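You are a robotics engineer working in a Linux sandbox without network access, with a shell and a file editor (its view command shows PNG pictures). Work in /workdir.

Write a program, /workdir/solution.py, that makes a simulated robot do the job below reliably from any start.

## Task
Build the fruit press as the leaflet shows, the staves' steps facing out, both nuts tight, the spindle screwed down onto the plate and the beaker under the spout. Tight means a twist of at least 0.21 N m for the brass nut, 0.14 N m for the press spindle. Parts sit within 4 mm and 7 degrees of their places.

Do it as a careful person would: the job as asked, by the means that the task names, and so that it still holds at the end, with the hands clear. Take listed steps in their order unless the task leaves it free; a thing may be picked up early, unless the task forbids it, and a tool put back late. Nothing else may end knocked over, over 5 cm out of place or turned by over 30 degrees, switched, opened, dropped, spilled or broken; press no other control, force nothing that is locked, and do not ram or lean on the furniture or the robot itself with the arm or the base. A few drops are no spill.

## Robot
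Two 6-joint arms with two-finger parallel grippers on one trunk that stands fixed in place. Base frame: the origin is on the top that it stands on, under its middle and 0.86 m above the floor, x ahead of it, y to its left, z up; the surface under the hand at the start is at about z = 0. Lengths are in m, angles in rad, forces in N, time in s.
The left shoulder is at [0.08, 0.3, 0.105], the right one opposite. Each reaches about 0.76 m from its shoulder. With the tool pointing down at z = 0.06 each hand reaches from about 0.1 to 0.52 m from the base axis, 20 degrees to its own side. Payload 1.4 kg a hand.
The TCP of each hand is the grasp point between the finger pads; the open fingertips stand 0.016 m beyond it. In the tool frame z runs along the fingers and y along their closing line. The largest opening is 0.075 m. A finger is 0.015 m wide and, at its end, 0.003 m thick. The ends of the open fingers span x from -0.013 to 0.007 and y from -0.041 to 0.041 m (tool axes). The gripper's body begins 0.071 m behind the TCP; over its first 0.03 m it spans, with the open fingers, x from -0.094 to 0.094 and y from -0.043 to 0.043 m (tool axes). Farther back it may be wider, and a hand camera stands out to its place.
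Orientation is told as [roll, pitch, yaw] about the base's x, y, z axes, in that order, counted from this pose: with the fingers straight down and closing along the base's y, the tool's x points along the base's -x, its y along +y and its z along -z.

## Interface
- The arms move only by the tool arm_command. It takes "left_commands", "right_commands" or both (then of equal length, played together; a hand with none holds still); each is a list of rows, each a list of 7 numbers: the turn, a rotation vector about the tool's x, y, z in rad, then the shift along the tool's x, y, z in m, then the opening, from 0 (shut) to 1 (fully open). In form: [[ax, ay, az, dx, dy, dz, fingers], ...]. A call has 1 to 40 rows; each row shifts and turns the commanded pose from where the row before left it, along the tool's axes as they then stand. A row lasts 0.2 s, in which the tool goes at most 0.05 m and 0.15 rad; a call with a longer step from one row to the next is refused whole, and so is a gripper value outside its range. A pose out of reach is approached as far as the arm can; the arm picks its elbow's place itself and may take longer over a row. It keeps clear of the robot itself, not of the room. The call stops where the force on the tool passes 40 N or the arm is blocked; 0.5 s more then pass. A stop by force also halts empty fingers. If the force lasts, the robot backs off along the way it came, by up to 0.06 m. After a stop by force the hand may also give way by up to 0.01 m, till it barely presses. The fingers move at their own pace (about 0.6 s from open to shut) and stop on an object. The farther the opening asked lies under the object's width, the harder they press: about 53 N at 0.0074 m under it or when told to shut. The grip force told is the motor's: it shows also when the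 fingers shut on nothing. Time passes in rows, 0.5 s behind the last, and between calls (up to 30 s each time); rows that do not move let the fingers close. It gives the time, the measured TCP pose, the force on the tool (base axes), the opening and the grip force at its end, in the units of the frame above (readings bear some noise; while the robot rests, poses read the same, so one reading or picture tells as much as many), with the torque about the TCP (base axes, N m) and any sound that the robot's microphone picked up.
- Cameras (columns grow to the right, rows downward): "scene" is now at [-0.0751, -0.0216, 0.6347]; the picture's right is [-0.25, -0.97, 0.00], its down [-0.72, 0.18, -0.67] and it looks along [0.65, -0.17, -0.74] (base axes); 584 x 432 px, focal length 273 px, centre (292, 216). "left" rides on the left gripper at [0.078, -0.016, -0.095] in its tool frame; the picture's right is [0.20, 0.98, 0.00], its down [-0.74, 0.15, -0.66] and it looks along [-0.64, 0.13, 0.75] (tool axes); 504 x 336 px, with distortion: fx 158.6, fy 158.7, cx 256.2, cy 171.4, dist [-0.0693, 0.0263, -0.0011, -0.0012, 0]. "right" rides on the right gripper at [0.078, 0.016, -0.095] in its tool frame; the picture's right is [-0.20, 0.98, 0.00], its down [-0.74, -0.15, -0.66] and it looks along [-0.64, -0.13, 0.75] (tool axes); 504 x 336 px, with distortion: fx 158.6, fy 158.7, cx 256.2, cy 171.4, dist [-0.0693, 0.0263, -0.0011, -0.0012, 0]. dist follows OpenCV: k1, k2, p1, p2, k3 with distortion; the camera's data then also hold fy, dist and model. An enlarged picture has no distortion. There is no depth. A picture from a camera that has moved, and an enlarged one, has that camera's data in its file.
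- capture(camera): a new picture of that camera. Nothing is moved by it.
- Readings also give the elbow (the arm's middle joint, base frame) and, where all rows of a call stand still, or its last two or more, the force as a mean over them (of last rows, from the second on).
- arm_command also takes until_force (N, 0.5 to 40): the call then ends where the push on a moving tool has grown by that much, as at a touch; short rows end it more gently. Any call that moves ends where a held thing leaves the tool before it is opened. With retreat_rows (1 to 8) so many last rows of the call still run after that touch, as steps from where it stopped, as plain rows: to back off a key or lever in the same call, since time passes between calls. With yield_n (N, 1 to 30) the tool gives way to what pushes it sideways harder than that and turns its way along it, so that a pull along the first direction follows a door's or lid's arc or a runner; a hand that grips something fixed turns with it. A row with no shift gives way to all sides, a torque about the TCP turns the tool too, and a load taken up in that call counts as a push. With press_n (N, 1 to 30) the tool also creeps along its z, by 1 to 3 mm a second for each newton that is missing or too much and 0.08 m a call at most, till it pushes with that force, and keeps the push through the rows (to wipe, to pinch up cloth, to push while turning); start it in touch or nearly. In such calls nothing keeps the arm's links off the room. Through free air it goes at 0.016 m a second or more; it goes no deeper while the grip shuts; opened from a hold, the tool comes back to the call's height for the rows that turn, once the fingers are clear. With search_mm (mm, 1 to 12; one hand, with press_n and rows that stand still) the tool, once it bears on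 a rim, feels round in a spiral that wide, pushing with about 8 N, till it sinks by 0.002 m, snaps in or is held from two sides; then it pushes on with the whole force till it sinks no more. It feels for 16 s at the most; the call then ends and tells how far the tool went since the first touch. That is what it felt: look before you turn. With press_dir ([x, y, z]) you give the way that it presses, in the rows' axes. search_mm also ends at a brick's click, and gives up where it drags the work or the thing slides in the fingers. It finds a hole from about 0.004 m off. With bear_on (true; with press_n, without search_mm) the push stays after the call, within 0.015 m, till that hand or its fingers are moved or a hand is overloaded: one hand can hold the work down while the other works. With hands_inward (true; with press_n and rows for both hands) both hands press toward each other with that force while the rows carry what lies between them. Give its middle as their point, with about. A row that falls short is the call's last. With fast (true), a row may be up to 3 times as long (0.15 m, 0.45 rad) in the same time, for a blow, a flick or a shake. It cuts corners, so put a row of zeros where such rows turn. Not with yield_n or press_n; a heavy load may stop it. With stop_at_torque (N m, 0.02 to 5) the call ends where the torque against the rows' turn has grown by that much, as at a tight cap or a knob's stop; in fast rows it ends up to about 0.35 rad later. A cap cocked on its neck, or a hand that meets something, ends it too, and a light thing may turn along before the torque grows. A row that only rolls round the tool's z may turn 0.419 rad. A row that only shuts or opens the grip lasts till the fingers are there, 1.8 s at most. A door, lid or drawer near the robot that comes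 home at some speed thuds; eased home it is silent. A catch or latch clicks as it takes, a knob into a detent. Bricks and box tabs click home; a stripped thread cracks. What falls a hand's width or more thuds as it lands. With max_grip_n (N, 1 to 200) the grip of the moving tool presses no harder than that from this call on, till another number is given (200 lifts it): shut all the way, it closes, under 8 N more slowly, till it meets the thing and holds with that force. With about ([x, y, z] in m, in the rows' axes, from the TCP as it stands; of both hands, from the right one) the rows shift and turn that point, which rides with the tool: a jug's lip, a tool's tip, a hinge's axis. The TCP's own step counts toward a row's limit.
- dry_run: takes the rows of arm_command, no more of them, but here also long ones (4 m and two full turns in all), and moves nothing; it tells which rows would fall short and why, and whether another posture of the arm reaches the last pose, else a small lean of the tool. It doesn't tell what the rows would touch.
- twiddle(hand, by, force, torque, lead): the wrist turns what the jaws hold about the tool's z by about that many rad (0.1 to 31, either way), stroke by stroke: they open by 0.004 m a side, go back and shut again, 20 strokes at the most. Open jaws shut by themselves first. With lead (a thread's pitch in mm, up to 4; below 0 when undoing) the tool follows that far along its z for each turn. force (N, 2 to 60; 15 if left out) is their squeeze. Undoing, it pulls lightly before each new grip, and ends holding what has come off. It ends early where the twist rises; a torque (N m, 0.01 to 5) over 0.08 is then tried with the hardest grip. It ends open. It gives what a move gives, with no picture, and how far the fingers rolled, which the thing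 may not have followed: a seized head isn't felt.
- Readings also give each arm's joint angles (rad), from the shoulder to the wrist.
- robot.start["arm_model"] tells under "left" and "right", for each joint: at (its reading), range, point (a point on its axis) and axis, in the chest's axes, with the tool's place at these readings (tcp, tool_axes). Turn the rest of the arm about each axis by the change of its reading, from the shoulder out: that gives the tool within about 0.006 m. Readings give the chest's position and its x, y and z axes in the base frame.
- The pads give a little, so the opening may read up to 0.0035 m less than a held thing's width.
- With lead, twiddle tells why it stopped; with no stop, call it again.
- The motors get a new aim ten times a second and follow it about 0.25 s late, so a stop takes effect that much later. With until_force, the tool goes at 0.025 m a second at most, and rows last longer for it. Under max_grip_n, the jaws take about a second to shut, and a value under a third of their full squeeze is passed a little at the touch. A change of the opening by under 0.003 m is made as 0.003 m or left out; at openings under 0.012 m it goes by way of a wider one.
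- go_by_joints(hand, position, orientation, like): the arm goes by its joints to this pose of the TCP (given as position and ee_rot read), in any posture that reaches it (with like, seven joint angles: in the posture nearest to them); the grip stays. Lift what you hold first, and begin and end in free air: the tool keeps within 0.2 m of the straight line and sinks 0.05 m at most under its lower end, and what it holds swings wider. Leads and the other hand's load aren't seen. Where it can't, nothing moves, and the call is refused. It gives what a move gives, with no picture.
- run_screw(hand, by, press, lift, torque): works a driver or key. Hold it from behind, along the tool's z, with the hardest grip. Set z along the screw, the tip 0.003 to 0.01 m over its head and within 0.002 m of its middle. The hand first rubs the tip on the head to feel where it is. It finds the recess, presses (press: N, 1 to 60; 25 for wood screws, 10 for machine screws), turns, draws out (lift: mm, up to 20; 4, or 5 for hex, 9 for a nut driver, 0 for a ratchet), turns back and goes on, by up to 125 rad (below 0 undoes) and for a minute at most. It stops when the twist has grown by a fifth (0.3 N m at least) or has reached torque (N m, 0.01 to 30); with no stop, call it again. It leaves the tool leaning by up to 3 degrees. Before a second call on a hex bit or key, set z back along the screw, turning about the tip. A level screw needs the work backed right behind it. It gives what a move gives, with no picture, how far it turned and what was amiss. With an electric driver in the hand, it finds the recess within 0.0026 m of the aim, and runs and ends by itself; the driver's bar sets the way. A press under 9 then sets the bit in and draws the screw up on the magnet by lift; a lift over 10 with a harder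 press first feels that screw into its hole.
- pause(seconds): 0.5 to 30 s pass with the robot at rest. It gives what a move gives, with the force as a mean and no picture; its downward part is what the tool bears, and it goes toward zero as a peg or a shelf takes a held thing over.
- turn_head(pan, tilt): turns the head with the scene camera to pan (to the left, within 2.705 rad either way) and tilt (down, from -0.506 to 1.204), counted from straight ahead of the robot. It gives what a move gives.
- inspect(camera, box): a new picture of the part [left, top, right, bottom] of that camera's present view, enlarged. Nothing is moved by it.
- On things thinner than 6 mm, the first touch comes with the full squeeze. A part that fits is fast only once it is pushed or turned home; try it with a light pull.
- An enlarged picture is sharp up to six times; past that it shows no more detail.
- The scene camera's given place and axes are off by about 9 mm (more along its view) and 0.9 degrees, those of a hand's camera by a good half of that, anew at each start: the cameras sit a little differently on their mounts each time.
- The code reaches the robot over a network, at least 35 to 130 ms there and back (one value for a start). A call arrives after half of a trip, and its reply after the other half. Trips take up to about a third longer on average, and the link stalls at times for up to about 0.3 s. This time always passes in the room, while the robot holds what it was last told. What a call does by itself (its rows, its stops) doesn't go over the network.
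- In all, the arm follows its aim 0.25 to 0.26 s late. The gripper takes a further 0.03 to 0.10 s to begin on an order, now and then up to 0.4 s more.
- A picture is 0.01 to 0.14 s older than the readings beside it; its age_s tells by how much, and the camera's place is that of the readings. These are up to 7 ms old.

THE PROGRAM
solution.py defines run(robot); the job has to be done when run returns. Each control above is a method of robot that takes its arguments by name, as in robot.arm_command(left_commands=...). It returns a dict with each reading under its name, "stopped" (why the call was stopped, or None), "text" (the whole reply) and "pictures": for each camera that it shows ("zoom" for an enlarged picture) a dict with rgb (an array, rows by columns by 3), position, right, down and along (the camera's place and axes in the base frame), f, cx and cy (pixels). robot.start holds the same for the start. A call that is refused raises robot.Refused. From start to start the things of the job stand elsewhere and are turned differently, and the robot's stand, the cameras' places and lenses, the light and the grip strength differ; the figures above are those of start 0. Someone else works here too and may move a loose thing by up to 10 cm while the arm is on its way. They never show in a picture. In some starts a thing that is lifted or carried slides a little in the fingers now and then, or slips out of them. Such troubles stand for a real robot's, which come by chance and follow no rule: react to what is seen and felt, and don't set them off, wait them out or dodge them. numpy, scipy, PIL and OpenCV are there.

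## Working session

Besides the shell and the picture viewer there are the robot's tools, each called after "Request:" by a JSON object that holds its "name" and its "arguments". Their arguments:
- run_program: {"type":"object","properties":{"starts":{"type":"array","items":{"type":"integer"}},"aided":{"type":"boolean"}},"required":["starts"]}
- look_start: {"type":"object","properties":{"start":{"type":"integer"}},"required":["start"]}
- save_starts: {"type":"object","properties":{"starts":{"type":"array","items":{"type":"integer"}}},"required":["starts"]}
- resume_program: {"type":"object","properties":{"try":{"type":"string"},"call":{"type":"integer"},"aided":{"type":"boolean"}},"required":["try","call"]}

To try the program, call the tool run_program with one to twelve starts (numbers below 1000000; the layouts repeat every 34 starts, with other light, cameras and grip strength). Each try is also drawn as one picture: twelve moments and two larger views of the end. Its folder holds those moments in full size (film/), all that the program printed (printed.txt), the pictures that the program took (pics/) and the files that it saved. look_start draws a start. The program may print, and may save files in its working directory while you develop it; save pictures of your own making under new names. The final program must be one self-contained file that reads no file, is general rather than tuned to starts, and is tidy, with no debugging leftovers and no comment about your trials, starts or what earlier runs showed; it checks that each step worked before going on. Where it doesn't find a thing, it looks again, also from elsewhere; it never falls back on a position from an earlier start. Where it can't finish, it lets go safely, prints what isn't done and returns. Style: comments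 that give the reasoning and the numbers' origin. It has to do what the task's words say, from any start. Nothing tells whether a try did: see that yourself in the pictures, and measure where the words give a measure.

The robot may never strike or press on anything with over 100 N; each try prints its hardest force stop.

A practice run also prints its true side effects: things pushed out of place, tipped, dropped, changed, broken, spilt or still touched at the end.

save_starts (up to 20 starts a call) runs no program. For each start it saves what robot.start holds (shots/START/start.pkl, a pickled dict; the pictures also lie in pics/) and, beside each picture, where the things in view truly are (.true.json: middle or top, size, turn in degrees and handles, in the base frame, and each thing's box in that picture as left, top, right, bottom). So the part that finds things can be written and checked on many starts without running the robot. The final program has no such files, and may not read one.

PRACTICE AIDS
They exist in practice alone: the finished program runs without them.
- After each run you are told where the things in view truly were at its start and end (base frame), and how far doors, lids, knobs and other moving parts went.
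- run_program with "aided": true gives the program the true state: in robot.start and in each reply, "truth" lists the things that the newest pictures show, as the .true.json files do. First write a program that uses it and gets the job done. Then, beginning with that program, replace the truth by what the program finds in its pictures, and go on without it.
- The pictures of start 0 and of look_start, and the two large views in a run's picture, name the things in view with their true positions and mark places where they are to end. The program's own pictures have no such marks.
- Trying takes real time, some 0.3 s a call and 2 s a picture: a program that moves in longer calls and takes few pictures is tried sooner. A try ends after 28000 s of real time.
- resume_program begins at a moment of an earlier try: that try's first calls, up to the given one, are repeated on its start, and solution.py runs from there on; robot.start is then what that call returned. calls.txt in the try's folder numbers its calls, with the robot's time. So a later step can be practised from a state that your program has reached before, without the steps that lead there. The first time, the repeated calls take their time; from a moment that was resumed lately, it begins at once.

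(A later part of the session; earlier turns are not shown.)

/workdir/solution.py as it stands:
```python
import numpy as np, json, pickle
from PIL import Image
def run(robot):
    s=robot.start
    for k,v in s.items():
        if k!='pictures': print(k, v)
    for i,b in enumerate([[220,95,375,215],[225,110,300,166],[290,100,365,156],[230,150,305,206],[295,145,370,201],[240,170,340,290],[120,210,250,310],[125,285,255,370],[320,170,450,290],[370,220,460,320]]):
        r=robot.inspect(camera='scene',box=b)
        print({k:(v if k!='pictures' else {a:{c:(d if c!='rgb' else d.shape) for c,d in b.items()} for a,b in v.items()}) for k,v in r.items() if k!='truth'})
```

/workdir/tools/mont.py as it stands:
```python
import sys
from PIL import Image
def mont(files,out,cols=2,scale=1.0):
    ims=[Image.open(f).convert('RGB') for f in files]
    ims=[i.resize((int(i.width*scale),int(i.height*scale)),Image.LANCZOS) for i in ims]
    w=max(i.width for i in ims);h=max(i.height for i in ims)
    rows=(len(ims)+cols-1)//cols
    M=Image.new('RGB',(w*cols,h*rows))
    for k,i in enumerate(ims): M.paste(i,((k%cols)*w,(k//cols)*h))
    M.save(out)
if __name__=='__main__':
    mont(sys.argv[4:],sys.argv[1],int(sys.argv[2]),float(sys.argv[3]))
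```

```bash
cd /workdir; cat shots/1/pics/000_scene.true.json | head -c 1500; echo; python3 - <<'EOF'
import json,pickle,glob
for s in range(16):
    try: d=pickle.load(open(f'shots/{s}/start.pkl','rb'))
    except: continue
    print('---',s,d['left_position'],d['right_position'],d['head pan, tilt'],d['pictures']['scene']['position'],d['pictures']['scene']['f'],d['pictures']['left']['f'],d['chest position'])
    seen={}
    for c in ['scene','left','right']:
        t=json.load(open(f'shots/{s}/pics/000_{c}.true.json'))
        t=t if isinstance(t,list) else t.get('things',t)
        for o in t: seen[(o['name'],tuple(o['centre']))]=o
    st=[o for o in seen.values() if o['name']=='oak stave']
    print('  staves',len(st),st[0]['centre'],st[-1]['centre'],sorted(set(o['yaw'] for o in st)),set(o['tilt'] for o in st))
    print('  ','; '.join(f"{o['name'].split()[-1]} {o['centre']} {o['yaw']}"+(f" tilt{o['tilt']}" if o['tilt'] else '') for o in seen.values() if o['name']!='oak stave'))
EOF
python3 tools/mont.py v/a.png 3 1 shots/{1,2,3,4,5,6}/pics/000_scene.png;python3 tools/mont.py v/b.png 3 1 shots/{7,8,10,11,12,13,14,15}/pics/000_scene.png
```

```text
{"time_s": 0.0, "things": [{"name": "press stand", "centre": [0.312, 0.12, 0.11], "size": [0.224, 0.255, 0.219], "yaw": -101.0, "tilt": 0, "foot_top_z": [0.0, 0.219], "box": [223, 153, 319, 269]}, {"name": "oak stave", "centre": [0.461, 0.476, 0.052], "size": [0.024, 0.015, 0.08], "yaw": -100.0, "tilt": 0, "foot_top_z": [0.012, 0.092], "box": [172, 156, 187, 176]}, {"name": "oak stave", "centre": [0.453, 0.424, 0.052], "size": [0.024, 0.015, 0.08], "yaw": -100.0, "tilt": 0, "foot_top_z": [0.012, 0.092], "box": [185, 159, 200, 179]}, {"name": "oak stave", "centre": [0.444, 0.373, 0.052], "size": [0.024, 0.015, 0.08], "yaw":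 -100.0, "tilt": 0, "foot_top_z": [0.012, 0.092], "box": [199, 163, 213, 182]}, {"name": "oak stave", "centre": [0.436, 0.322, 0.052], "size": [0.024, 0.015, 0.08], "yaw": -100.0, "tilt": 0, "foot_top_z": [0.012, 0.092], "box": [214, 166, 227, 185]}, {"name": "oak stave", "centre": [0.427, 0.27, 0.052], "size": [0.024, 0.015, 0.08], "yaw": -100.0, "tilt": 0, "foot_top_z": [0.012, 0.092], "box": [228, 169, 241, 189]}, {"name": "oak stave", "centre": [0.527, 0.465, 0.052], "size": [0.024, 0.015, 0.08], "yaw": -100.0, "tilt": 0, "foot_top_z": [0.012, 0.092], "box": [183, 144, 197, 163]}, {"name": "oak stave", "centre": [0.519, 0.413, 0.052], "size": [0.024, 0.015, 0.08], "yaw": -100.0, "tilt": 0, "foot_top_z": [0.012, 0.092], "box": [196, 147, 210, 166]}, {"name": "oak stave", "centre": [0.51, 0.362, 0.052], "size": [0.024, 0.015, 0.08], "yaw": -100.0, "tilt": 
--- 0 [0.398, 0.2952, 0.1206] [0.1952, -0.5266, 0.1239] [-0.25, 0.834] [-0.0751 -0.0216  0.6347] 272.7 158.6 [0.0001, -0.0002, 0.105]
  staves 10 [0.351, 0.255, 0.052] [0.437, 0.055, 0.052] [-85.0] {0}
   stand [0.353, -0.12, 0.11] -84.0; hoop [0.244, 0.181, 0.027] -85.0; sieve [0.315, -0.324, 0.053] -135.0; plate [0.175, -0.343, 0.017] -109.0; beam [0.478, -0.384, 0.034] -85.0; beaker [0.222, 0.045, 0.034] -50.0
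--- 1 [0.2049, 0.5195, 0.1211] [0.3968, -0.2958, 0.1238] [0.147, 0.974] [-0.0824  0.0114  0.623 ] 233.6 158.6 [0.0, -0.0, 0.105]
  staves 10 [0.461, 0.476, 0.052] [0.493, 0.259, 0.052] [-100.0] {0}
   stand [0.312, 0.12, 0.11] -101.0; hoop [0.339, 0.431, 0.027] -100.0; sieve [0.338, -0.08, 0.053] -100.0; plate [0.19, -0.058, 0.029] 134.0; beam [0.42, -0.175, 0.034] -100.0; beaker [0.246, 0.306, 0.034] -88.0
--- 2 [0.3966, 0.2956, 0.1264] [0.3966, -0.2999, 0.1256] [-0.36, 0.82] [-0.0773 -0.0311  0.6358] 248.4 158.6 [-0.0, -0.0, 0.1049]
  staves 10 [0.377, 0.244, 0.052] [0.435, 0.033, 0.052] [-92.0] {0}
   stand [0.297, -0.133, 0.11] -90.0; hoop [0.261, 0.185, 0.027] -92.0; sieve [0.322, -0.322, 0.053] -92.0; plate [0.224, -0.351, 0.029] -2.0; beam [0.416, -0.406, 0.034] -92.0; beaker [0.255, 0.05, 0.034] -92.0
--- 3 [0.3968, 0.2954, 0.1127] [0.3963, -0.295, 0.1239] [-0.201, 1.059] [-0.0894 -0.0144  0.6166] 232.4 158.6 [-0.0001, -0.0, 0.105]
  staves 10 [0.416, 0.311, 0.052] [0.465, 0.098, 0.052] [-95.0] {0}
   stand [0.339, -0.06, 0.11] -95.0; hoop [0.298, 0.257, 0.027] -95.0; sieve [0.339, -0.252, 0.053] -95.0; plate [0.168, -0.241, 0.027] 154.0 tilt17; beam [0.429, -0.34, 0.034] -95.0; beaker [0.177, 0.114, 0.022] -19.0
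--- 4 [0.3973, 0.2949, 0.1212] [0.3961, -0.2955, 0.1236] [0.035, 0.812] [-0.0686  0.0032  0.6341] 249.1 158.6 [-0.0, 0.0, 0.1051]
  staves 10 [0.308, 0.4, 0.052] [0.414, 0.209, 0.052] [-79.0] {0}
   stand [0.337, 0.016, 0.11] -80.0; hoop [0.209, 0.315, 0.027] -79.0; sieve [0.407, -0.176, 0.053] 107.0; plate [0.308, -0.22, 0.029] 3.0; beam [0.501, -0.223, 0.034] -79.0; beaker [0.192, 0.177, 0.034] -81.0
--- 5 [0.396, 0.2955, 0.1147] [0.398, -0.2952, 0.1263] [-0.11, 0.836] [-0.0731 -0.0096  0.6344] 274.6 158.6 [-0.0, -0.0, 0.105]
  staves 10 [0.367, 0.264, 0.052] [0.462, 0.067, 0.052] [-82.0] {0}
   stand [0.373, -0.115, 0.11] -82.0; hoop [0.264, 0.185, 0.027] -82.0; sieve [0.375, -0.302, 0.053] -4.0; plate [0.244, -0.309, 0.027] 12.0 tilt17; beam [0.522, -0.369, 0.034] -82.0; beaker [0.172, 0.031, 0.022] -82.0
--- 6 [0.2092, 0.5196, 0.1202] [0.3956, -0.2957, 0.1242] [0.098, 1.023] [-0.0855  0.0073  0.6193] 252.9 158.6 [-0.0002, -0.0001, 0.1051]
  staves 10 [0.467, 0.477, 0.052] [0.495, 0.26, 0.052] [-100.0] {0}
   stand [0.354, 0.116, 0.11] -100.0; hoop [0.344, 0.435, 0.027] -100.0; sieve [0.339, -0.096, 0.053] 26.0; plate [0.206, -0.078, 0.029] -42.0; beam [0.415, -0.172, 0.034] -100.0; beaker [0.261, 0.295, 0.034] 152.0
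--- 7 [0.3963, 0.2955, 0.121] [0.3969, -0.2954, 0.1234] [-0.274, 0.944] [-0.0825 -0.0218  0.6253] 301.1 158.6 [-0.0, -0.0, 0.105]
  staves 10 [0.344, 0.264, 0.052] [0.41, 0.055, 0.052] [-90.0] {0}
   stand [0.311, -0.107, 0.11] -90.0; hoop [0.231, 0.2, 0.027] -90.0; sieve [0.311, -0.304, 0.053] -90.0; plate [0.172, -0.348, 0.029] -137.0; beam [0.408, -0.385, 0.034] -90.0; beaker [0.113, 0.073, 0.022] -89.0
--- 8 [0.3963, 0.2953, 0.1204] [0.3963, -0.2958, 0.1237] [-0.15, 0.901] [-0.0775 -0.0125  0.629 ] 232.8 158.6 [0.0, -0.0001, 0.1052]
  staves 10 [0.331, 0.354, 0.052] [0.416, 0.152, 0.052] [-85.0] {0}
   stand [0.319, -0.025, 0.11] -85.0; hoop [0.224, 0.28, 0.027] -85.0; sieve [0.359, -0.238, 0.053] 44.0; plate [0.219, -0.217, 0.029] 7.0; beam [0.455, -0.286, 0.034] -85.0; beaker [0.14, 0.116, 0.028] 16.0 tilt18
--- 10 [0.3965, 0.2948, 0.1204] [0.3956, -0.2959, 0.1239] [0.178, 1.051] [-0.0884  0.0129  0.6172] 241.9 158.6 [0.0001, -0.0, 0.105]
  staves 10 [0.319, 0.392, 0.052] [0.419, 0.198, 0.052] [-81.0] {0}
   stand [0.308, 0.009, 0.11] -80.0; hoop [0.218, 0.311, 0.027] -81.0; sieve [0.4, -0.215, 0.053] -70.0; plate [0.252, -0.192, 0.029] -163.0; beam [0.488, -0.244, 0.034] -81.0; beaker [0.188, 0.171, 0.034] 139.0
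--- 11 [0.183, 0.5286, 0.128] [0.3966, -0.2952, 0.1238] [0.328, 0.962] [-0.0849  0.0256  0.624 ] 233.8 158.6 [0.0, 0.0002, 0.1051]
  staves 10 [0.468, 0.515, 0.052] [0.486, 0.297, 0.052] [-103.0] {0}
   stand [0.338, 0.159, 0.11] -103.0; hoop [0.344, 0.478, 0.027] -103.0; sieve [0.278, -0.075, 0.053] -56.0; plate [0.124, -0.005, 0.024] -91.0 tilt12; beam [0.386, -0.131, 0.034] -103.0; beaker [0.218, 0.415, 0.022] 109.0
--- 12 [0.1935, 0.5286, 0.1206] [0.397, -0.2954, 0.1237] [0.291, 0.915] [-0.081   0.0237  0.6278] 241.0 158.6 [0.0001, -0.0, 0.105]
  staves 10 [0.437, 0.5, 0.052] [0.472, 0.284, 0.052] [-99.0] {0}
   stand [0.337, 0.137, 0.11] -98.0; hoop [0.316, 0.453, 0.027] -99.0; sieve [0.326, -0.055, 0.053] -98.0; plate [0.132, 0.019, 0.017] 158.0; beam [0.411, -0.148, 0.034] -98.0; beaker [0.173, 0.292, 0.022] 121.0
--- 13 [0.397, 0.2954, 0.1204] [0.3948, -0.2953, 0.1239] [-0.194, 0.977] [-0.0832 -0.0151  0.6228] 230.8 158.6 [0.0001, -0.0001, 0.1049]
  staves 10 [0.328, 0.33, 0.052] [0.433, 0.139, 0.052] [-79.0] {0}
   stand [0.354, -0.048, 0.11] -79.0; hoop [0.229, 0.246, 0.027] -79.0; sieve [0.405, -0.233, 0.053] -79.0; plate [0.266, -0.261, 0.029] 47.0; beam [0.516, -0.294, 0.034] -79.0; beaker [0.147, 0.118, 0.022] -94.0
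--- 14 [0.3959, 0.2955, 0.1205] [0.3975, -0.2953, 0.1239] [-0.038, 0.951] [-0.08   -0.003   0.6249] 247.7 158.6 [0.0001, -0.0, 0.105]
  staves 10 [0.358, 0.377, 0.052] [0.444, 0.176, 0.052] [-85.0] {0}
   stand [0.348, -0.002, 0.11] -85.0; hoop [0.251, 0.302, 0.027] -85.0; sieve [0.332, -0.247, 0.053] -176.0; plate [0.184, -0.261, 0.017] -117.0; beam [0.486, -0.262, 0.034] -85.0; beaker [0.15, 0.117, 0.022] 141.0
--- 15 [0.3963, 0.2954, 0.1202] [0.3961, -0.2959, 0.124] [0.035, 1.073] [-0.0891  0.0024  0.6155] 234.7 158.6 [0.0001, -0.0001, 0.1052]
  staves 10 [0.312, 0.381, 0.052] [0.402, 0.183, 0.052] [-83.0] {0}
   stand [0.328, 0.01, 0.11] -82.0; hoop [0.207, 0.305, 0.027] -83.0; sieve [0.331, -0.167, 0.053] 111.0; plate [0.185, -0.195, 0.024] 122.0 tilt12; beam [0.477, -0.244, 0.034] -82.0; beaker [0.112, 0.126, 0.022] 122.0
```

View /workdir/v/a.png

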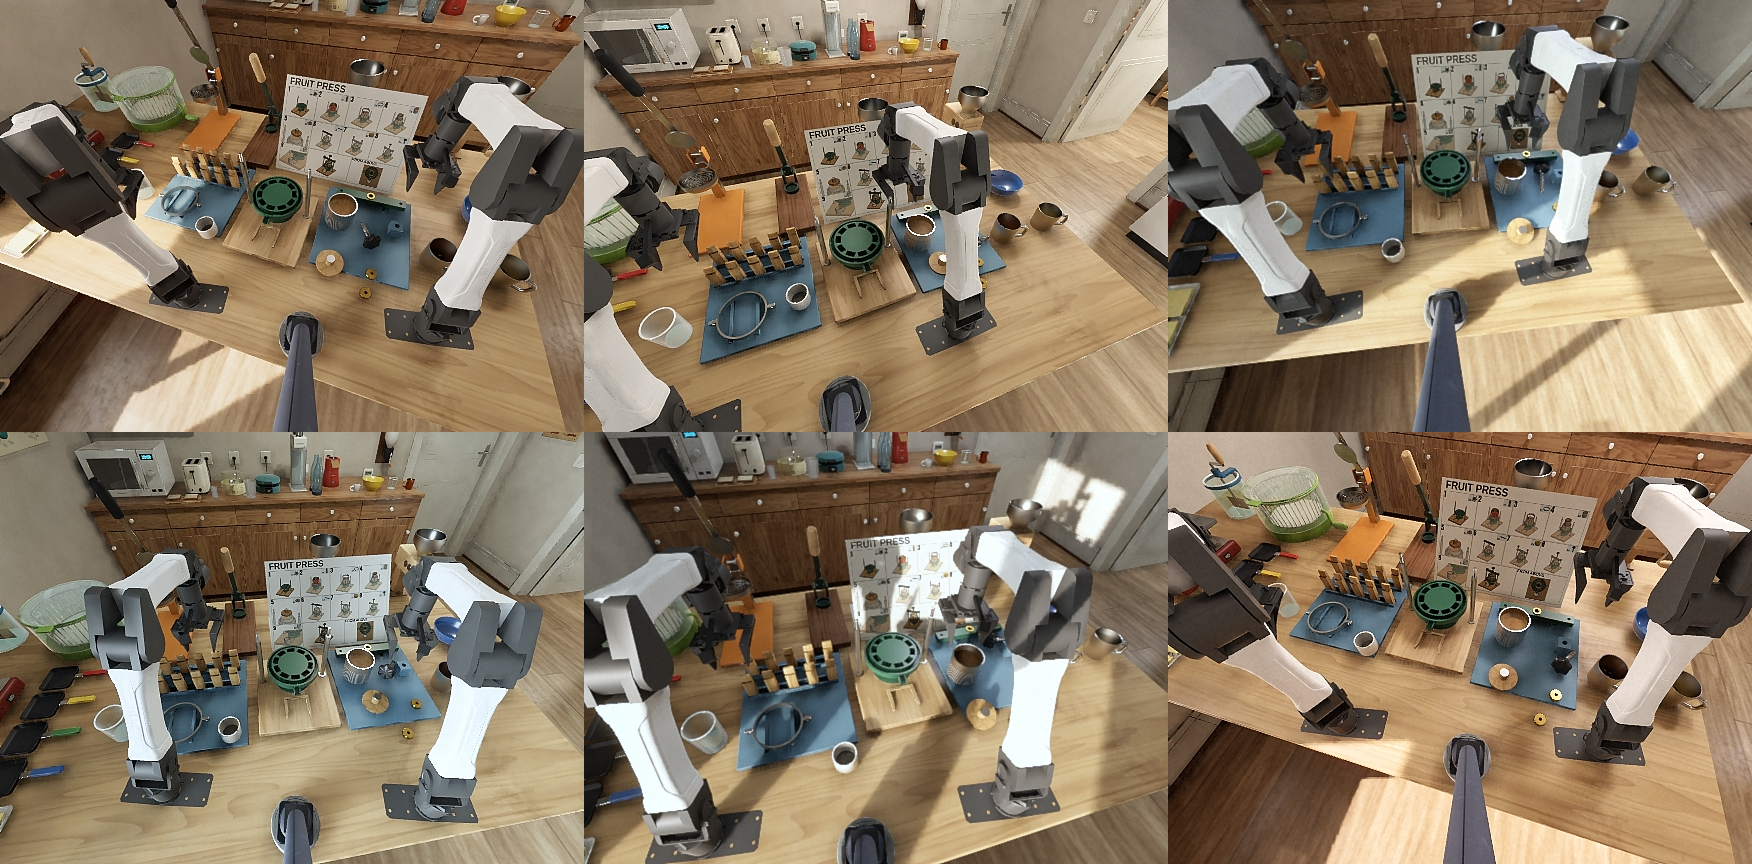

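View /workdir/v/b.png

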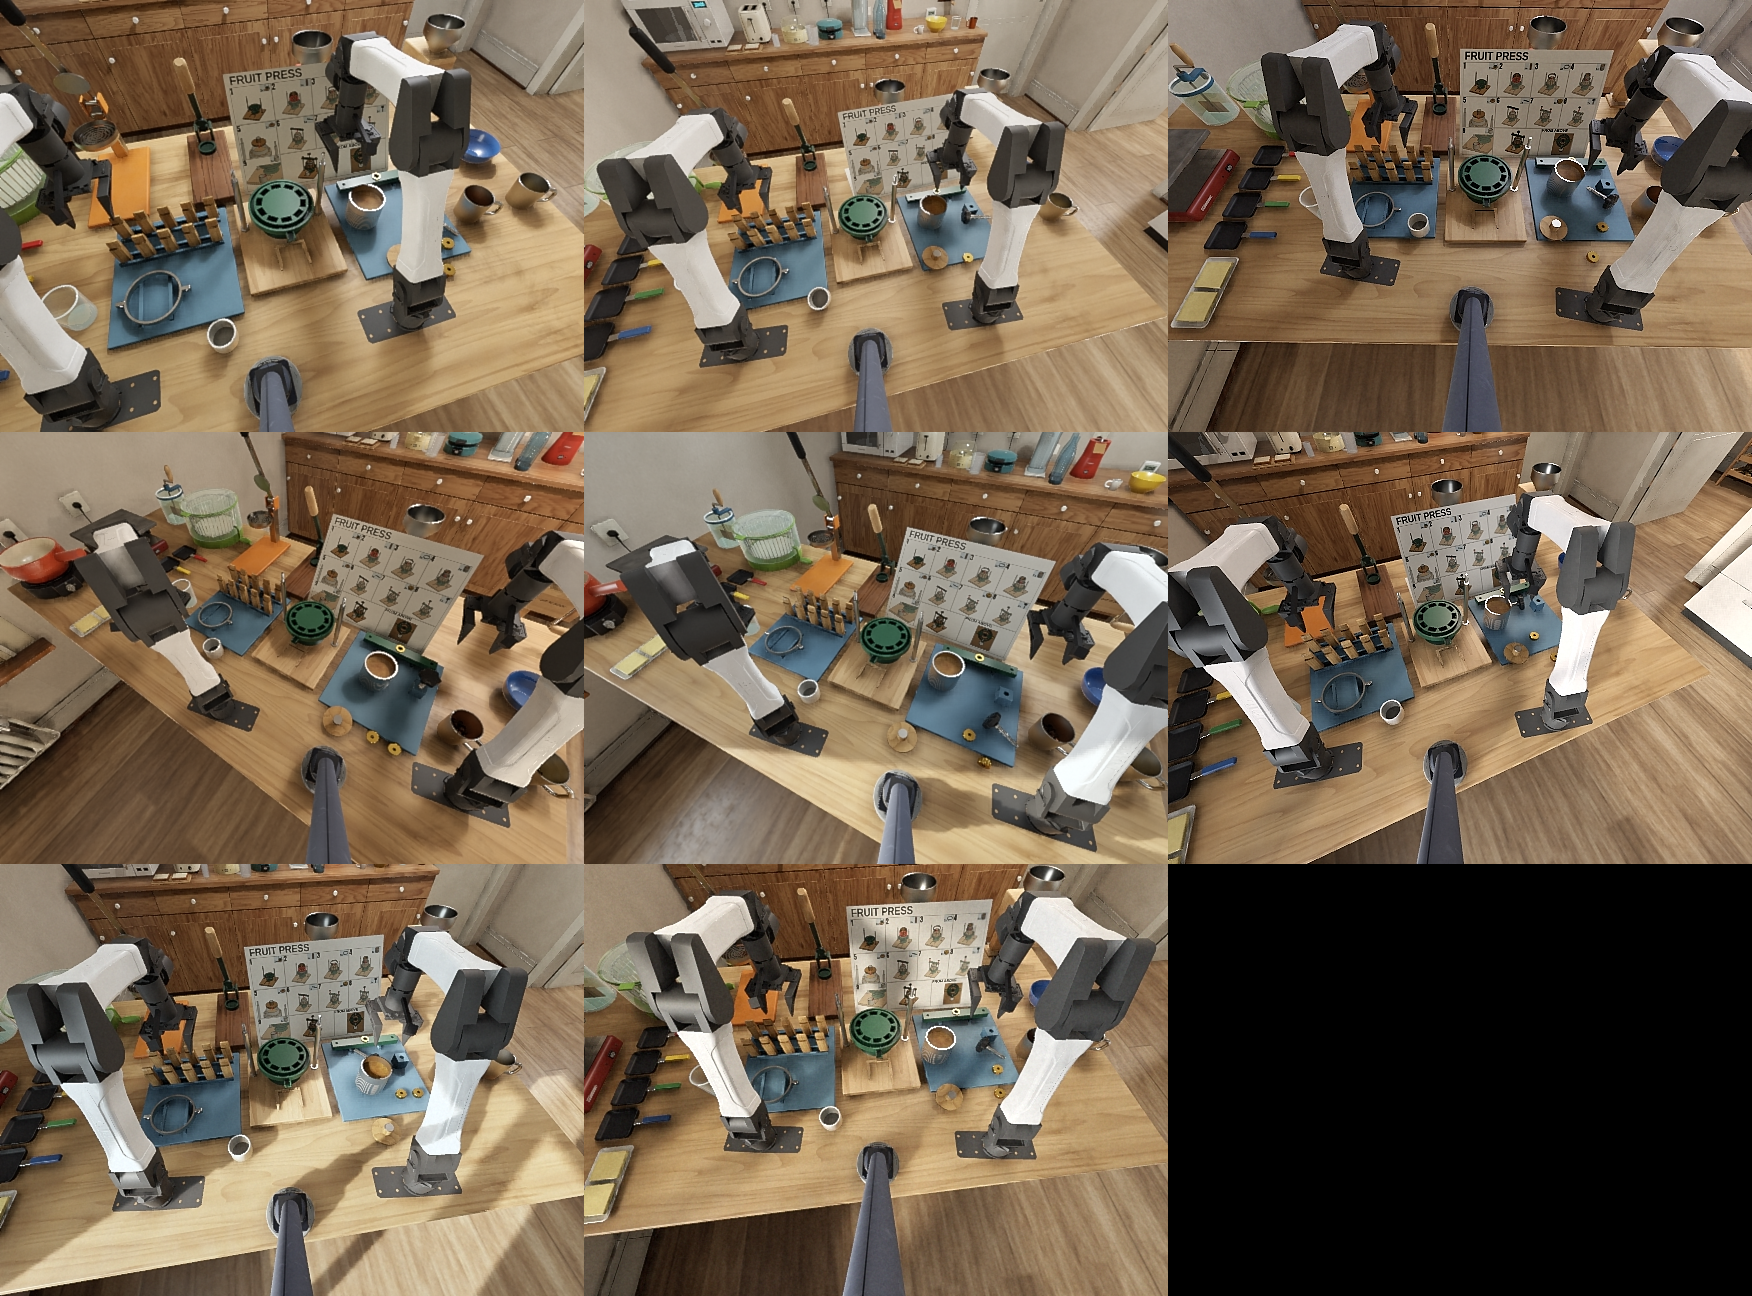

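```bash
cd /workdir; mkdir -p src exp; cat > src/kin0.py <<'EOF'
import numpy as np, pickle, time
from scipy.spatial.transform import Rotation as Rot
def rv(v): return Rot.from_rotvec(v).as_matrix()
def vr(R): return Rot.from_matrix(R).as_rotvec()
def Rx(a): return rv([a,0,0])
def Ry(a): return rv([0,a,0])
def Rz(a): return rv([0,0,a])
def pose(R=np.eye(3),p=(0,0,0)):
    T=np.eye(4);T[:3,:3]=R;T[:3,3]=p;return T
inv=np.linalg.inv
DOWN=np.diag([-1.,1,-1])
SIDE={'left':1,'right':-1}
L1,L2,BEND,L3,LZ,LX=0.264,np.hypot(.245,.06),np.arctan2(.06,.245),0.0742,0.166,0.044
LO=np.array([-2.583,-1.5359,.0349,-1.5359,.0349,-2.0595]);HI=np.array([3.019,2.0595,3.054,1.5359,3.1067,2.0595])
def frames(hand,q):
    s=SIDE[hand];out=[]
    T=pose(Rz(-s*q[0]),(.06,.3*s,.105));out.append(T)
    T=T@pose(Ry(q[1]),(.02,0,0));out.append(T)
    T=T@pose(Ry(q[2]),(0,0,L1));out.append(T)
    T=T@pose(Ry(q[3]),(-.06,0,.245));out.append(T)
    T=T@pose(Rx(-s*(q[4]-np.pi/2)),(0,0,L3));out.append(T)
    T=T@pose(Rz(-s*q[5]));out.append(T)
    out.append(T@pose(p=(LX,0,LZ)))
    return out
def fk(hand,q): return frames(hand,q)[-1]
def ik(hand,T):
    s=SIDE[hand];R=T[:3,:3]
    W=T[:3,3]-R@[LX,0,LZ]-[.06,.3*s,.105]
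    az=np.arctan2(W[1],W[0]);M=Rz(-az)@R
    b=np.arcsin(-M[1,2]);a=np.arctan2(M[0,2],M[2,2])%(2*np.pi);c=np.arctan2(M[1,0],M[1,1])
    r=np.hypot(W[0],W[1])-.02-L3*np.sin(a);z=W[2]-L3*np.cos(a)
    k=(r*r+z*z-L1**2-L2**2)/(2*L1*L2)
    if abs(k)>1: return None
    e=np.arccos(k);q1=np.arctan2(r,z)-np.arctan2(L2*np.sin(e),L1+L2*np.cos(e))
    return np.array([-s*az,q1,e+BEND,a-q1-e-BEND,np.pi/2-s*b,-s*c])
def margin(q): return -1 if q is None else min((q-LO).min(),(HI-q).min())
def reading(r,h): return pose(Rot.from_euler('xyz',r[h+'_ee_rot']).as_matrix()@DOWN,r[h+'_position'])
def joints(r,h): return np.delete(np.array(r[h+'_joint angles']),2)
def tool(p,az=0,tilt=0,roll=0):
    return pose(Rz(az)@Ry(-tilt)@DOWN@Rz(roll),p)
def rows_between(A,B,g,step=.03,turn=.12):
    n=max(1,int(np.ceil(max(np.linalg.norm(B[:3,3]-A[:3,3])/step,np.linalg.norm(vr(A[:3,:3].T@B[:3,:3]))/turn))))
    w=vr(A[:3,:3].T@B[:3,:3])
    P=[pose(A[:3,:3]@rv(w*i/n),A[:3,3]+(B[:3,3]-A[:3,3])*i/n) for i in range(n+1)]
    return rows_of(P,g)
def rows_of(P,g):
    out=[]
    for a,b in zip(P,P[1:]):
        D=inv(a)@b;out.append([*map(float,vr(D[:3,:3])),*map(float,D[:3,3]),float(g)])
    return out
EOF
cat > exp/e1.py <<'EOF'
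def run(robot):
    np.set_printoptions(precision=4,suppress=True,linewidth=200)
    r=robot.start
    for h in SIDE:
        T=reading(r,h);q=joints(r,h)
        print(h,(inv(T)@fk(h,q))[:3,3],vr((inv(T)@fk(h,q))[:3,:3]),ik(h,T)-q)
    def show(tag,r,h='left'):
        print(tag,r['time'],r[h+'_position'],r[h+'_ee_rot'],r[h+'_force'],r[h+'_joint angles'],r['stopped'],list(r['pictures']),round(time.time()%1000,1))
    r=robot.arm_command(left_commands=[[0,0,0,0,0,0,1]]);print(r['text']);print(r.keys())
    for i in range(3):
        r=robot.arm_command(left_commands=[[0,0,0,0,0,0,1]]);show('zero',r)
    print(robot.dry_run(left_commands=[[0,0,0,0,0,-.03,1]]*5)['text'])
    for i in range(12):
        r=robot.arm_command(left_commands=[[0,0,0,0,0,-.002,1]]);show('up2',r)
    for i in range(12):
        r=robot.arm_command(left_commands=[[0,0,0,0,0,.002,1]]);show('down2',r)
    for i in range(10):
        r=robot.arm_command(left_commands=[[0,0,0,0,.002,0,1]]);show('y2',r)
    for i in range(10):
        r=robot.arm_command(left_commands=[[0,0,0,0,-.002,0,1]]);show('-y2',r)
    for i in range(10):
        r=robot.arm_command(left_commands=[[0,0,0,.002,0,0,1]]);show('-x2',r)
    for i in range(10):
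        r=robot.arm_command(left_commands=[[0,0,0,-.002,0,0,1]]);show('x2',r)
    r=robot.arm_command(left_commands=[[0,0,0,0,0,-.03,1]]*4);print(r['text'])
    r=robot.arm_command(left_commands=[[0,0,0,0,0,.01,1]]);show('after',r)
    r=robot.capture(camera='left');print(r['text'],r.keys(),{k:v for k,v in r['pictures']['left'].items() if k!='rgb'},time.time()%1000)
    r=robot.inspect(camera='left',box=[0,0,504,336]);print(r['text'],{k:(v if k!='rgb' else v.shape) for k,v in r['pictures']['zoom'].items()},time.time()%1000)
    r=robot.inspect(camera='left',box=[150,100,350,250]);print(r['text'],{k:(v if k!='rgb' else v.shape) for k,v in r['pictures']['zoom'].items()},time.time()%1000)
    r=robot.turn_head(pan=0,tilt=1.0);print(r['text'],list(r['pictures']))
EOF
cat src/kin0.py exp/e1.py > solution.py
```

```text
(no output)
```

Request:
{"name": "run_program", "arguments": {"starts": [4]}}

```text
start 4: the program ran to its end; ended at 60 s after 75 calls; force stops 0; side effects: none; picture: runs/003_start4/film.png
truly, at the start (base frame, m): press stand middle [0.337, 0.016, 0.11], turned -80.0 degrees; oak stave middle [0.308, 0.4, 0.052], turned -79.0 degrees; oak stave middle [0.318, 0.349, 0.052], turned -79.0 degrees; oak stave middle [0.328, 0.298, 0.052], turned -79.0 degrees; oak stave middle [0.338, 0.247, 0.052], turned -79.0 degrees; oak stave middle [0.348, 0.196, 0.052], turned -79.0 degrees; oak stave middle [0.373, 0.413, 0.052], turned -79.0 degrees; oak stave middle [0.383, 0.362, 0.052], turned -79.0 degrees; oak stave middle [0.394, 0.311, 0.052], turned -79.0 degrees; oak stave middle [0.404, 0.26, 0.052], turned -79.0 degrees; oak stave middle [0.414, 0.209, 0.052], turned -79.0 degrees; steel hoop middle [0.209, 0.315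, 0.027], turned -79.0 degrees; mash sieve middle [0.407, -0.176, 0.053], turned 107.0 degrees; press plate middle [0.308, -0.22, 0.029], turned 3.0 degrees; press beam middle [0.501, -0.223, 0.034], turned -79.0 degrees; juice beaker middle [0.192, 0.177, 0.034], turned -81.0 degrees
truly, at the end (base frame, m): press stand middle [0.337, 0.016, 0.11], turned -80.0 degrees; oak stave middle [0.308, 0.4, 0.052], turned -79.0 degrees; oak stave middle [0.318, 0.349, 0.052], turned -79.0 degrees; oak stave middle [0.328, 0.298, 0.052], turned -79.0 degrees; oak stave middle [0.338, 0.247, 0.052], turned -79.0 degrees; oak stave middle [0.348, 0.196, 0.052], turned -79.0 degrees; oak stave middle [0.373, 0.413, 0.052], turned -79.0 degrees; oak stave middle [0.383, 0.362, 0.052], turned -79.0 degrees; oak stave middle [0.394, 0.311, 0.052], turned -79.0 degrees; oak stave middle [0.404, 0.26, 0.052], turned -79.0 degrees; oak stave middle [0.414, 0.209, 0.052], turned -79.0 degrees; steel hoop middle [0.209, 0.315, 0.027], turned -79.0 degrees; mash sieve middle [0.407, -0.176, 0.053], turned 107.0 degrees; press plate middle [0.308, -0.22, 0.029], turned 3.0 degrees; press beam middle [0.501, -0.223, 0.034], turned -79.0 degrees; juice beaker middle [0.192, 0.177, 0.034], turned -81.0 degrees
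r as the arm can: row 2 (row 2: joint 4 at its end (1 is at the shoulder); short by 0.029 m and 0.0 rad)
right_position: [0.3961, -0.2952, 0.1236]
right_ee_rot: [0.007, 0.019, -0.002]
right_force: [0.3, -0.1, 0.6]
right_wrist_torque: [-0.03, 0.02, 0.0]
right_width: 0.075
right_gripper_force: 0.0
right_joint angles: [0.009, 0.443, 0.0, 1.29, 1.428, 1.564, 0.01]
right_elbow: [0.1931, -0.2991, 0.3431]
left joints allow a turn about the tool's z of: [2.094, -2.094]
chest position: [-0.0, 0.0, 0.1051]
chest axes: [[1.0, 0.0, 0.0], [0.0, 1.0, 0.0], [0.0, 0.0, 1.0]]
head pan, tilt: [0.035, 0.812]
after 57.9 [0.3966, 0.2968, 0.1449] [-0.008, 0.0, -0.002] [1.1, -0.1, 1.0] [0.003, 0.436, 0.0, 1.211, 1.494, 1.562, 0.002] None [] 992.1
taken dict_keys(['stopped', 'text', 'taken', 'pictures']) {'position': array([0.3188, 0.2818, 0.2399]), 'right': array([-0.2022,  0.9793, -0.0084]), 'down': array([0.7382, 0.158 , 0.6557]), 'along': array([ 0.6435,  0.1264, -0.755 ]), 'f': 158.6, 'cx': 256.2, 'cy': 171.4, 'fy': 158.7, 'dist': array([-0.0693,  0.0263, -0.0011, -0.0012,  0.    ]), 'model': 'radial', 'age_s': 0.022} 992.7331650257111
0.94 times; it has an f, cx and cy of its own {'position': array([0.3188, 0.2818, 0.2399]), 'right': array([-0.2022,  0.9793, -0.0084]), 'down': array([0.7384, 0.158 , 0.6556]), 'along': array([ 0.6434,  0.1263, -0.7551]), 'f': 149.6, 'cx': 253.8, 'cy': 168.6, 'age_s': 0.032, 'rgb': (332, 504, 3)} 993.2216322422028
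2.14 times; it has an f, cx and cy of its own {'position': array([0.3188, 0.2818, 0.2399]), 'right': array([-0.2022,  0.9793, -0.0084]), 'down': array([0.7384, 0.158 , 0.6555]), 'along': array([ 0.6433,  0.1263, -0.7552]), 'f': 338.9, 'cx': 265.4, 'cy': 157.2, 'age_s': 0.042, 'rgb': (332, 504, 3)} 993.6445872783661
time: 59.5
left_position: [0.3964, 0.2968, 0.1449]
left_ee_rot: [-0.008, 0.002, -0.002]
left_force: [0.0, 0.0, 1.1]
left_wrist_torque: [-0.01, 0.0, 0.02]
left_width: 0.075
left_gripper_force: 0.0
left_joint angles: [0.003, 0.438, 0.0, 1.211, 1.494, 1.562, 0.002]
left_elbow: [0.1921, 0.2988, 0.3441]
right_position: [0.3962, -0.2952, 0.1236]
right_ee_rot: [0.007, 0.019, -0.002]
right_force: [-0.3, 0.9, 0.2]
right_wrist_torque: [-0.01, 0.05, -0.02]
right_width: 0.075
right_gripper_force: 0.0
right_joint angles: [0.009, 0.443, 0.0, 1.29, 1.428, 1.564, 0.01]
right_elbow: [0.1931, -0.2991, 0.3431]
chest position: [-0.0, 0.0, 0.1051]
chest axes: [[1.0, 0.0, 0.0], [0.0, 1.0, 0.0], [0.0, 0.0, 1.0]]
head pan, tilt: [0.002, 1.0] []
```

```bash
cd /workdir; cat runs/002*/printed.txt | cut -c1-330 | head -120
```

```text
cat: 'runs/002*/printed.txt': No such file or directory
```

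```bash
cd /workdir; cat runs/003*/printed.txt | cut -c1-400 | sed -n '1,5p;18,103p' | sed 's/None \[\]//'
```

```text
left [-0.0001  0.0002 -0.0001] [ 0.0008 -0.0005  0.    ] [0.0009 0.0002 0.0001 0.0002 0.0007 0.0009]
right [ 0.0001  0.0001 -0.0003] [ 0.0004 -0.0015 -0.001 ] [-0.0005  0.0021 -0.0016  0.0011 -0.0004  0.0005]
time: 0.8
left_position: [0.3973, 0.2946, 0.1212]
left_ee_rot: [-0.008, 0.005, 0.0]
right_width: 0.075
right_gripper_force: 0.0
right_joint angles: [0.009, 0.443, 0.0, 1.29, 1.428, 1.564, 0.01]
right_elbow: [0.1931, -0.2991, 0.3431]
left joints allow a turn about the tool's z of: [2.094, -2.094]
chest position: [-0.0, 0.0, 0.1051]
chest axes: [[1.0, 0.0, 0.0], [0.0, 1.0, 0.0], [0.0, 0.0, 1.0]]
head pan, tilt: [0.035, 0.812]
dict_keys(['stopped', 'text', 'time', 'left_position', 'left_ee_rot', 'left_force', 'left_mean force', 'left_wrist_torque', 'left_width', 'left_gripper_force', 'left_joint angles', 'left_elbow', 'right_position', 'right_ee_rot', 'right_force', 'right_mean force', 'right_wrist_torque', 'right_width', 'right_gripper_force', 'right_joint angles', 'right_elbow', "left joints allow a turn about the too
zero 1.6 [0.3973, 0.2946, 0.1212] [-0.008, 0.005, 0.0] [1.0, -0.1, 0.7] [0.01, 0.433, 0.0, 1.312, 1.4, 1.562, 0.009]  948.1
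zero 2.4 [0.3973, 0.2946, 0.1212] [-0.008, 0.005, 0.0] [0.5, 0.7, -0.3] [0.01, 0.433, 0.0, 1.312, 1.4, 1.562, 0.009]  948.7
zero 3.2 [0.3973, 0.2946, 0.1212] [-0.008, 0.005, 0.0] [0.3, 0.4, 0.2] [0.01, 0.433, 0.0, 1.312, 1.4, 1.562, 0.009]  949.3
left hand would fall short: row 2, 3, 4, 5 (row 2: joint 4 at its end (1 is at the shoulder); short by 0.029 m and 0.0 rad; no clear posture reaches the last pose from here; it does with the tool turned by [0.0, -0.524, 0.0] rad about the base axes)
up2 4.2 [0.3964, 0.2945, 0.1213] [-0.008, 0.007, -0.002] [-1.9, 0.0, -1.1] [0.01, 0.433, 0.0, 1.312, 1.403, 1.562, 0.009]  950.0
up2 5.0 [0.397, 0.2946, 0.1238] [-0.009, 0.005, -0.001] [-1.4, -0.3, -1.6] [0.01, 0.433, 0.0, 1.302, 1.41, 1.562, 0.009]  950.6
up2 5.8 [0.3966, 0.2951, 0.1255] [-0.009, 0.007, 0.0] [-2.2, -0.6, -1.2] [0.009, 0.433, 0.0, 1.295, 1.421, 1.562, 0.009]  951.2
up2 6.6 [0.3961, 0.2951, 0.1273] [-0.009, 0.007, 0.0] [-2.0, -0.2, -1.0] [0.009, 0.433, 0.0, 1.29, 1.426, 1.562, 0.009]  951.9
up2 7.4 [0.3967, 0.2945, 0.13] [-0.009, 0.004, -0.002] [-2.0, 0.5, -1.4] [0.01, 0.433, 0.0, 1.278, 1.435, 1.562, 0.009]  952.5
up2 8.2 [0.397, 0.2949, 0.133] [-0.009, 0.002, 0.0] [-2.1, 0.4, -0.8] [0.01, 0.433, 0.0, 1.265, 1.445, 1.562, 0.009]  953.2
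up2 9.0 [0.3963, 0.2953, 0.1346] [-0.009, 0.004, 0.0] [-3.1, -0.6, -1.2] [0.009, 0.433, 0.0, 1.258, 1.454, 1.562, 0.009]  953.8
up2 9.8 [0.3968, 0.2947, 0.1375] [-0.009, -0.002, 0.0] [-1.6, -0.3, -0.3] [0.01, 0.433, 0.0, 1.248, 1.461, 1.562, 0.009]  954.3
up2 10.7 [0.3964, 0.2951, 0.1396] [-0.009, 0.0, 0.0] [-2.5, -0.9, -0.2] [0.009, 0.433, 0.0, 1.239, 1.47, 1.562, 0.009]  955.0
up2 11.5 [0.3964, 0.295, 0.1417] [-0.009, -0.002, 0.0] [-2.9, 0.7, -0.9] [0.009, 0.433, 0.0, 1.23, 1.478, 1.562, 0.009]  955.5
up2 12.3 [0.3961, 0.2953, 0.1435] [-0.009, 0.0, 0.0] [-1.3, -0.7, -0.4] [0.009, 0.433, 0.0, 1.222, 1.487, 1.562, 0.009]  956.3
up2 13.1 [0.3964, 0.2948, 0.1458] [-0.009, -0.002, 0.0] [-1.9, -0.2, -0.5] [0.01, 0.435, 0.0, 1.21, 1.496, 1.562, 0.009]  956.9
down2 13.9 [0.3967, 0.2944, 0.1455] [-0.009, -0.003, -0.002] [1.0, 0.9, -0.4] [0.01, 0.436, 0.0, 1.21, 1.494, 1.562, 0.01]  957.4
down2 14.8 [0.3975, 0.2945, 0.1456] [-0.009, -0.005, -0.002] [0.2, 1.5, -0.7] [0.01, 0.436, 0.0, 1.21, 1.491, 1.562, 0.009]  958.0
down2 15.7 [0.3973, 0.2947, 0.1432] [-0.009, -0.002, 0.0] [-0.2, 0.5, 0.9] [0.01, 0.436, 0.0, 1.218, 1.485, 1.562, 0.009]  958.6
down2 16.5 [0.3969, 0.2945, 0.1405] [-0.009, 0.0, -0.002] [0.6, 0.1, 0.9] [0.01, 0.436, 0.0, 1.229, 1.477, 1.562, 0.009]  959.2
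down2 17.3 [0.3969, 0.2946, 0.1374] [-0.009, 0.004, 0.0] [0.5, 0.7, 0.9] [0.01, 0.436, 0.0, 1.243, 1.466, 1.562, 0.009]  959.8
down2 18.1 [0.3968, 0.2949, 0.1352] [-0.009, 0.004, 0.0] [1.7, 0.2, 1.3] [0.01, 0.436, 0.0, 1.251, 1.457, 1.562, 0.009]  960.6
down2 18.9 [0.397, 0.2948, 0.1324] [-0.009, 0.005, 0.0] [1.3, -0.2, 0.7] [0.01, 0.436, 0.0, 1.262, 1.449, 1.562, 0.009]  961.2
down2 19.7 [0.3971, 0.2947, 0.1302] [-0.009, 0.007, 0.0] [1.5, -0.7, 0.5] [0.01, 0.436, 0.0, 1.272, 1.44, 1.562, 0.009]  961.8
down2 20.5 [0.3971, 0.2946, 0.1279] [-0.009, 0.007, 0.0] [0.5, 1.0, 1.1] [0.01, 0.436, 0.0, 1.281, 1.431, 1.562, 0.009]  962.3
down2 21.4 [0.3975, 0.2954, 0.126] [-0.009, 0.007, 0.0] [0.5, 0.2, 1.0] [0.009, 0.436, 0.0, 1.288, 1.422, 1.562, 0.009]  962.9
down2 22.2 [0.397, 0.2955, 0.1239] [-0.009, 0.009, 0.0] [1.8, -0.5, 1.2] [0.009, 0.436, 0.0, 1.297, 1.417, 1.562, 0.009]  963.5
down2 23.0 [0.3969, 0.2946, 0.1209] [-0.009, 0.011, -0.002] [2.6, 0.2, 0.8] [0.01, 0.436, 0.0, 1.309, 1.407, 1.562, 0.009]  964.2
y2 23.8 [0.3968, 0.2958, 0.1212] [-0.009, 0.011, 0.0] [1.5, -0.3, 0.4] [0.007, 0.436, 0.0, 1.309, 1.407, 1.562, 0.007]  964.9
y2 24.6 [0.3967, 0.2974, 0.121] [-0.009, 0.01, 0.002] [1.4, 0.4, 1.3] [0.003, 0.436, 0.0, 1.309, 1.407, 1.562, 0.003]  965.6
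y2 25.5 [0.3967, 0.2993, 0.1202] [-0.009, 0.01, 0.002] [2.4, -0.9, 1.2] [-0.002, 0.436, 0.0, 1.312, 1.403, 1.562, 0.0]  966.2
y2 26.3 [0.3967, 0.3017, 0.12] [-0.009, 0.01, 0.004] [0.5, -0.7, 0.9] [-0.009, 0.436, 0.0, 1.312, 1.403, 1.562, -0.005]  966.9
y2 27.1 [0.3966, 0.3034, 0.12] [-0.009, 0.01, 0.004] [-0.6, -1.1, -0.4] [-0.012, 0.436, 0.0, 1.312, 1.403, 1.562, -0.009]  967.5
y2 27.9 [0.3966, 0.3059, 0.1202] [-0.009, 0.01, 0.002] [-0.2, -1.0, -0.7] [-0.019, 0.436, 0.0, 1.312, 1.403, 1.562, -0.017]  968.0
y2 28.8 [0.3965, 0.3073, 0.12] [-0.009, 0.01, 0.002] [-0.5, -0.6, 0.2] [-0.023, 0.436, 0.0, 1.312, 1.403, 1.562, -0.021]  968.7
y2 29.6 [0.3968, 0.3088, 0.12] [-0.009, 0.01, 0.002] [0.4, -0.9, -0.3] [-0.028, 0.436, 0.0, 1.312, 1.401, 1.562, -0.026]  969.5
y2 30.4 [0.3965, 0.3114, 0.12] [-0.009, 0.01, 0.002] [-0.8, -0.3, -0.6] [-0.033, 0.436, 0.0, 1.312, 1.403, 1.562, -0.031]  970.1
y2 31.2 [0.3968, 0.3137, 0.1201] [-0.009, 0.009, 0.002] [1.4, -0.5, 0.3] [-0.04, 0.436, 0.0, 1.312, 1.401, 1.562, -0.038]  970.7
-y2 32.2 [0.3967, 0.3126, 0.1203] [-0.009, 0.01, 0.0] [0.4, 0.4, 1.0] [-0.037, 0.436, 0.0, 1.312, 1.403, 1.562, -0.037]  971.4
-y2 33.0 [0.3966, 0.3121, 0.12] [-0.009, 0.01, -0.002] [1.0, 1.0, 0.4] [-0.035, 0.436, 0.0, 1.312, 1.403, 1.562, -0.037]  972.1
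-y2 33.8 [0.3966, 0.3114, 0.1201] [-0.009, 0.01, -0.002] [-0.5, 0.4, 0.5] [-0.033, 0.436, 0.0, 1.312, 1.403, 1.562, -0.035]  972.7
-y2 34.6 [0.3966, 0.3087, 0.12] [-0.009, 0.01, -0.002] [0.5, 0.7, -0.3] [-0.026, 0.436, 0.0, 1.312, 1.403, 1.562, -0.028]  973.5
-y2 35.5 [0.3965, 0.3069, 0.1202] [-0.009, 0.01, -0.002] [0.8, 0.3, 0.3] [-0.021, 0.436, 0.0, 1.312, 1.403, 1.562, -0.024]  974.2
-y2 36.3 [0.3968, 0.3051, 0.12] [-0.009, 0.01, -0.002] [0.9, 0.1, -0.6] [-0.017, 0.436, 0.0, 1.312, 1.403, 1.562, -0.019]  974.8
-y2 37.1 [0.3968, 0.3027, 0.1199] [-0.009, 0.01, -0.002] [0.8, 0.7, 0.3] [-0.01, 0.436, 0.0, 1.312, 1.403, 1.562, -0.012]  975.5
-y2 37.9 [0.3969, 0.3014, 0.1201] [-0.009, 0.01, -0.002] [1.0, 0.5, 0.0] [-0.007, 0.436, 0.0, 1.312, 1.403, 1.562, -0.009]  976.1
-y2 38.9 [0.3969, 0.2988, 0.1201] [-0.009, 0.01, -0.002] [0.2, 0.4, 0.2] [0.0, 0.436, 0.0, 1.312, 1.403, 1.562, -0.002]  976.8
-y2 39.7 [0.3967, 0.297, 0.1202] [-0.009, 0.012, -0.002] [-1.7, 0.5, -0.8] [0.003, 0.436, 0.0, 1.312, 1.403, 1.562, 0.002]  977.6
-x2 40.5 [0.3968, 0.2969, 0.1201] [-0.009, 0.01, -0.002] [1.9, 0.3, 0.5] [0.003, 0.436, 0.0, 1.314, 1.403, 1.562, 0.002]  978.3
-x2 41.3 [0.3935, 0.2968, 0.1185] [-0.009, 0.019, -0.002] [3.4, 0.7, 0.3] [0.005, 0.431, 0.0, 1.33, 1.4, 1.562, 0.002]  978.9
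-x2 42.1 [0.3917, 0.2968, 0.1186] [-0.009, 0.016, -0.002] [2.7, -0.9, 1.0] [0.005, 0.421, 0.0, 1.342, 1.395, 1.562, 0.002]  979.5
-x2 42.9 [0.3899, 0.297, 0.1185] [-0.009, 0.017, -0.002] [1.9, -0.9, 0.6] [0.005, 0.414, 0.0, 1.353, 1.393, 1.562, 0.002]  980.2
-x2 43.9 [0.3874, 0.2968, 0.119] [-0.009, 0.017, -0.002] [2.9, -0.4, 2.2] [0.005, 0.403, 0.0, 1.367, 1.389, 1.562, 0.002]  980.9
-x2 44.7 [0.3855, 0.2968, 0.119] [-0.009, 0.017, -0.002] [0.1, 1.5, 0.7] [0.005, 0.394, 0.0, 1.377, 1.386, 1.562, 0.002]  981.5
-x2 45.5 [0.3837, 0.2967, 0.1189] [-0.009, 0.017, -0.002] [2.8, 0.5, -0.7] [0.005, 0.387, 0.0, 1.388, 1.384, 1.562, 0.003]  982.3
-x2 46.3 [0.3819, 0.2968, 0.1189] [-0.009, 0.017, -0.002] [2.4, 0.1, 1.8] [0.005, 0.38, 0.0, 1.398, 1.381, 1.562, 0.003]  982.9
-x2 47.1 [0.3803, 0.2967, 0.119] [-0.009, 0.017, -0.002] [1.5, 0.5, 2.2] [0.005, 0.374, 0.0, 1.407, 1.377, 1.562, 0.003]  983.6
-x2 47.9 [0.3777, 0.2967, 0.1191] [-0.009, 0.016, -0.002] [2.8, -0.5, 1.4] [0.005, 0.363, 0.0, 1.422, 1.374, 1.562, 0.003]  984.2
x2 48.7 [0.3775, 0.2968, 0.1189] [-0.009, 0.017, -0.002] [0.5, 0.4, 0.1] [0.005, 0.363, 0.0, 1.422, 1.374, 1.562, 0.003]  984.8
x2 49.6 [0.3782, 0.2968, 0.1194] [-0.009, 0.016, -0.002] [-2.0, 0.4, -0.7] [0.005, 0.363, 0.0, 1.419, 1.374, 1.562, 0.002]  985.4
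x2 50.4 [0.3816, 0.2967, 0.1222] [-0.009, 0.002, -0.002] [-1.7, 0.9, -0.4] [0.005, 0.363, 0.0, 1.405, 1.374, 1.562, 0.002]  986.0
x2 51.2 [0.3839, 0.297, 0.1218] [-0.009, 0.0, -0.002] [-2.3, 0.1, -1.6] [0.005, 0.372, 0.0, 1.396, 1.374, 1.562, 0.002]  986.8
x2 52.0 [0.386, 0.2968, 0.1218] [-0.009, 0.0, -0.002] [-1.6, 0.3, -1.7] [0.005, 0.38, 0.0, 1.382, 1.377, 1.562, 0.002]  987.5
x2 52.8 [0.3888, 0.2967, 0.1213] [-0.008, -0.002, -0.002] [-2.7, 0.9, -0.3] [0.005, 0.389, 0.0, 1.372, 1.379, 1.562, 0.002]  988.1
x2 53.6 [0.39, 0.2971, 0.1222] [-0.008, -0.002, -0.002] [-2.2, 0.0, 0.1] [0.005, 0.396, 0.0, 1.361, 1.382, 1.562, 0.002]  988.7
x2 54.5 [0.3914, 0.2966, 0.1217] [-0.008, -0.002, -0.002] [-2.0, 0.5, -2.0] [0.005, 0.401, 0.0, 1.354, 1.384, 1.562, 0.002]  989.4
x2 55.3 [0.3938, 0.2968, 0.1213] [-0.008, -0.002, -0.002] [-2.0, 0.3, -0.7] [0.005, 0.412, 0.0, 1.342, 1.388, 1.562, 0.002]  990.0
x2 56.1 [0.3962, 0.2965, 0.1219] [-0.008, -0.002, -0.002] [-2.8, 0.6, -0.8] [0.005, 0.421, 0.0, 1.325, 1.395, 1.562, 0.002]  990.6
time: 57.1
left_position: [0.3957, 0.2969, 0.1533]
left_ee_rot: [-0.008, -0.002, -0.002]
left_force: [-2.4, -0.3, -1.5]
left_wrist_torque: [0.02, -0.01, -0.04]
left_width: 0.075
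left_gripper_force: 0.1
left_joint angles: [0.003, 0.436, 0.0, 1.176, 1.525, 1.562, 0.002]
left_elbow: [0.1921, 0.2988, 0.3441]
```

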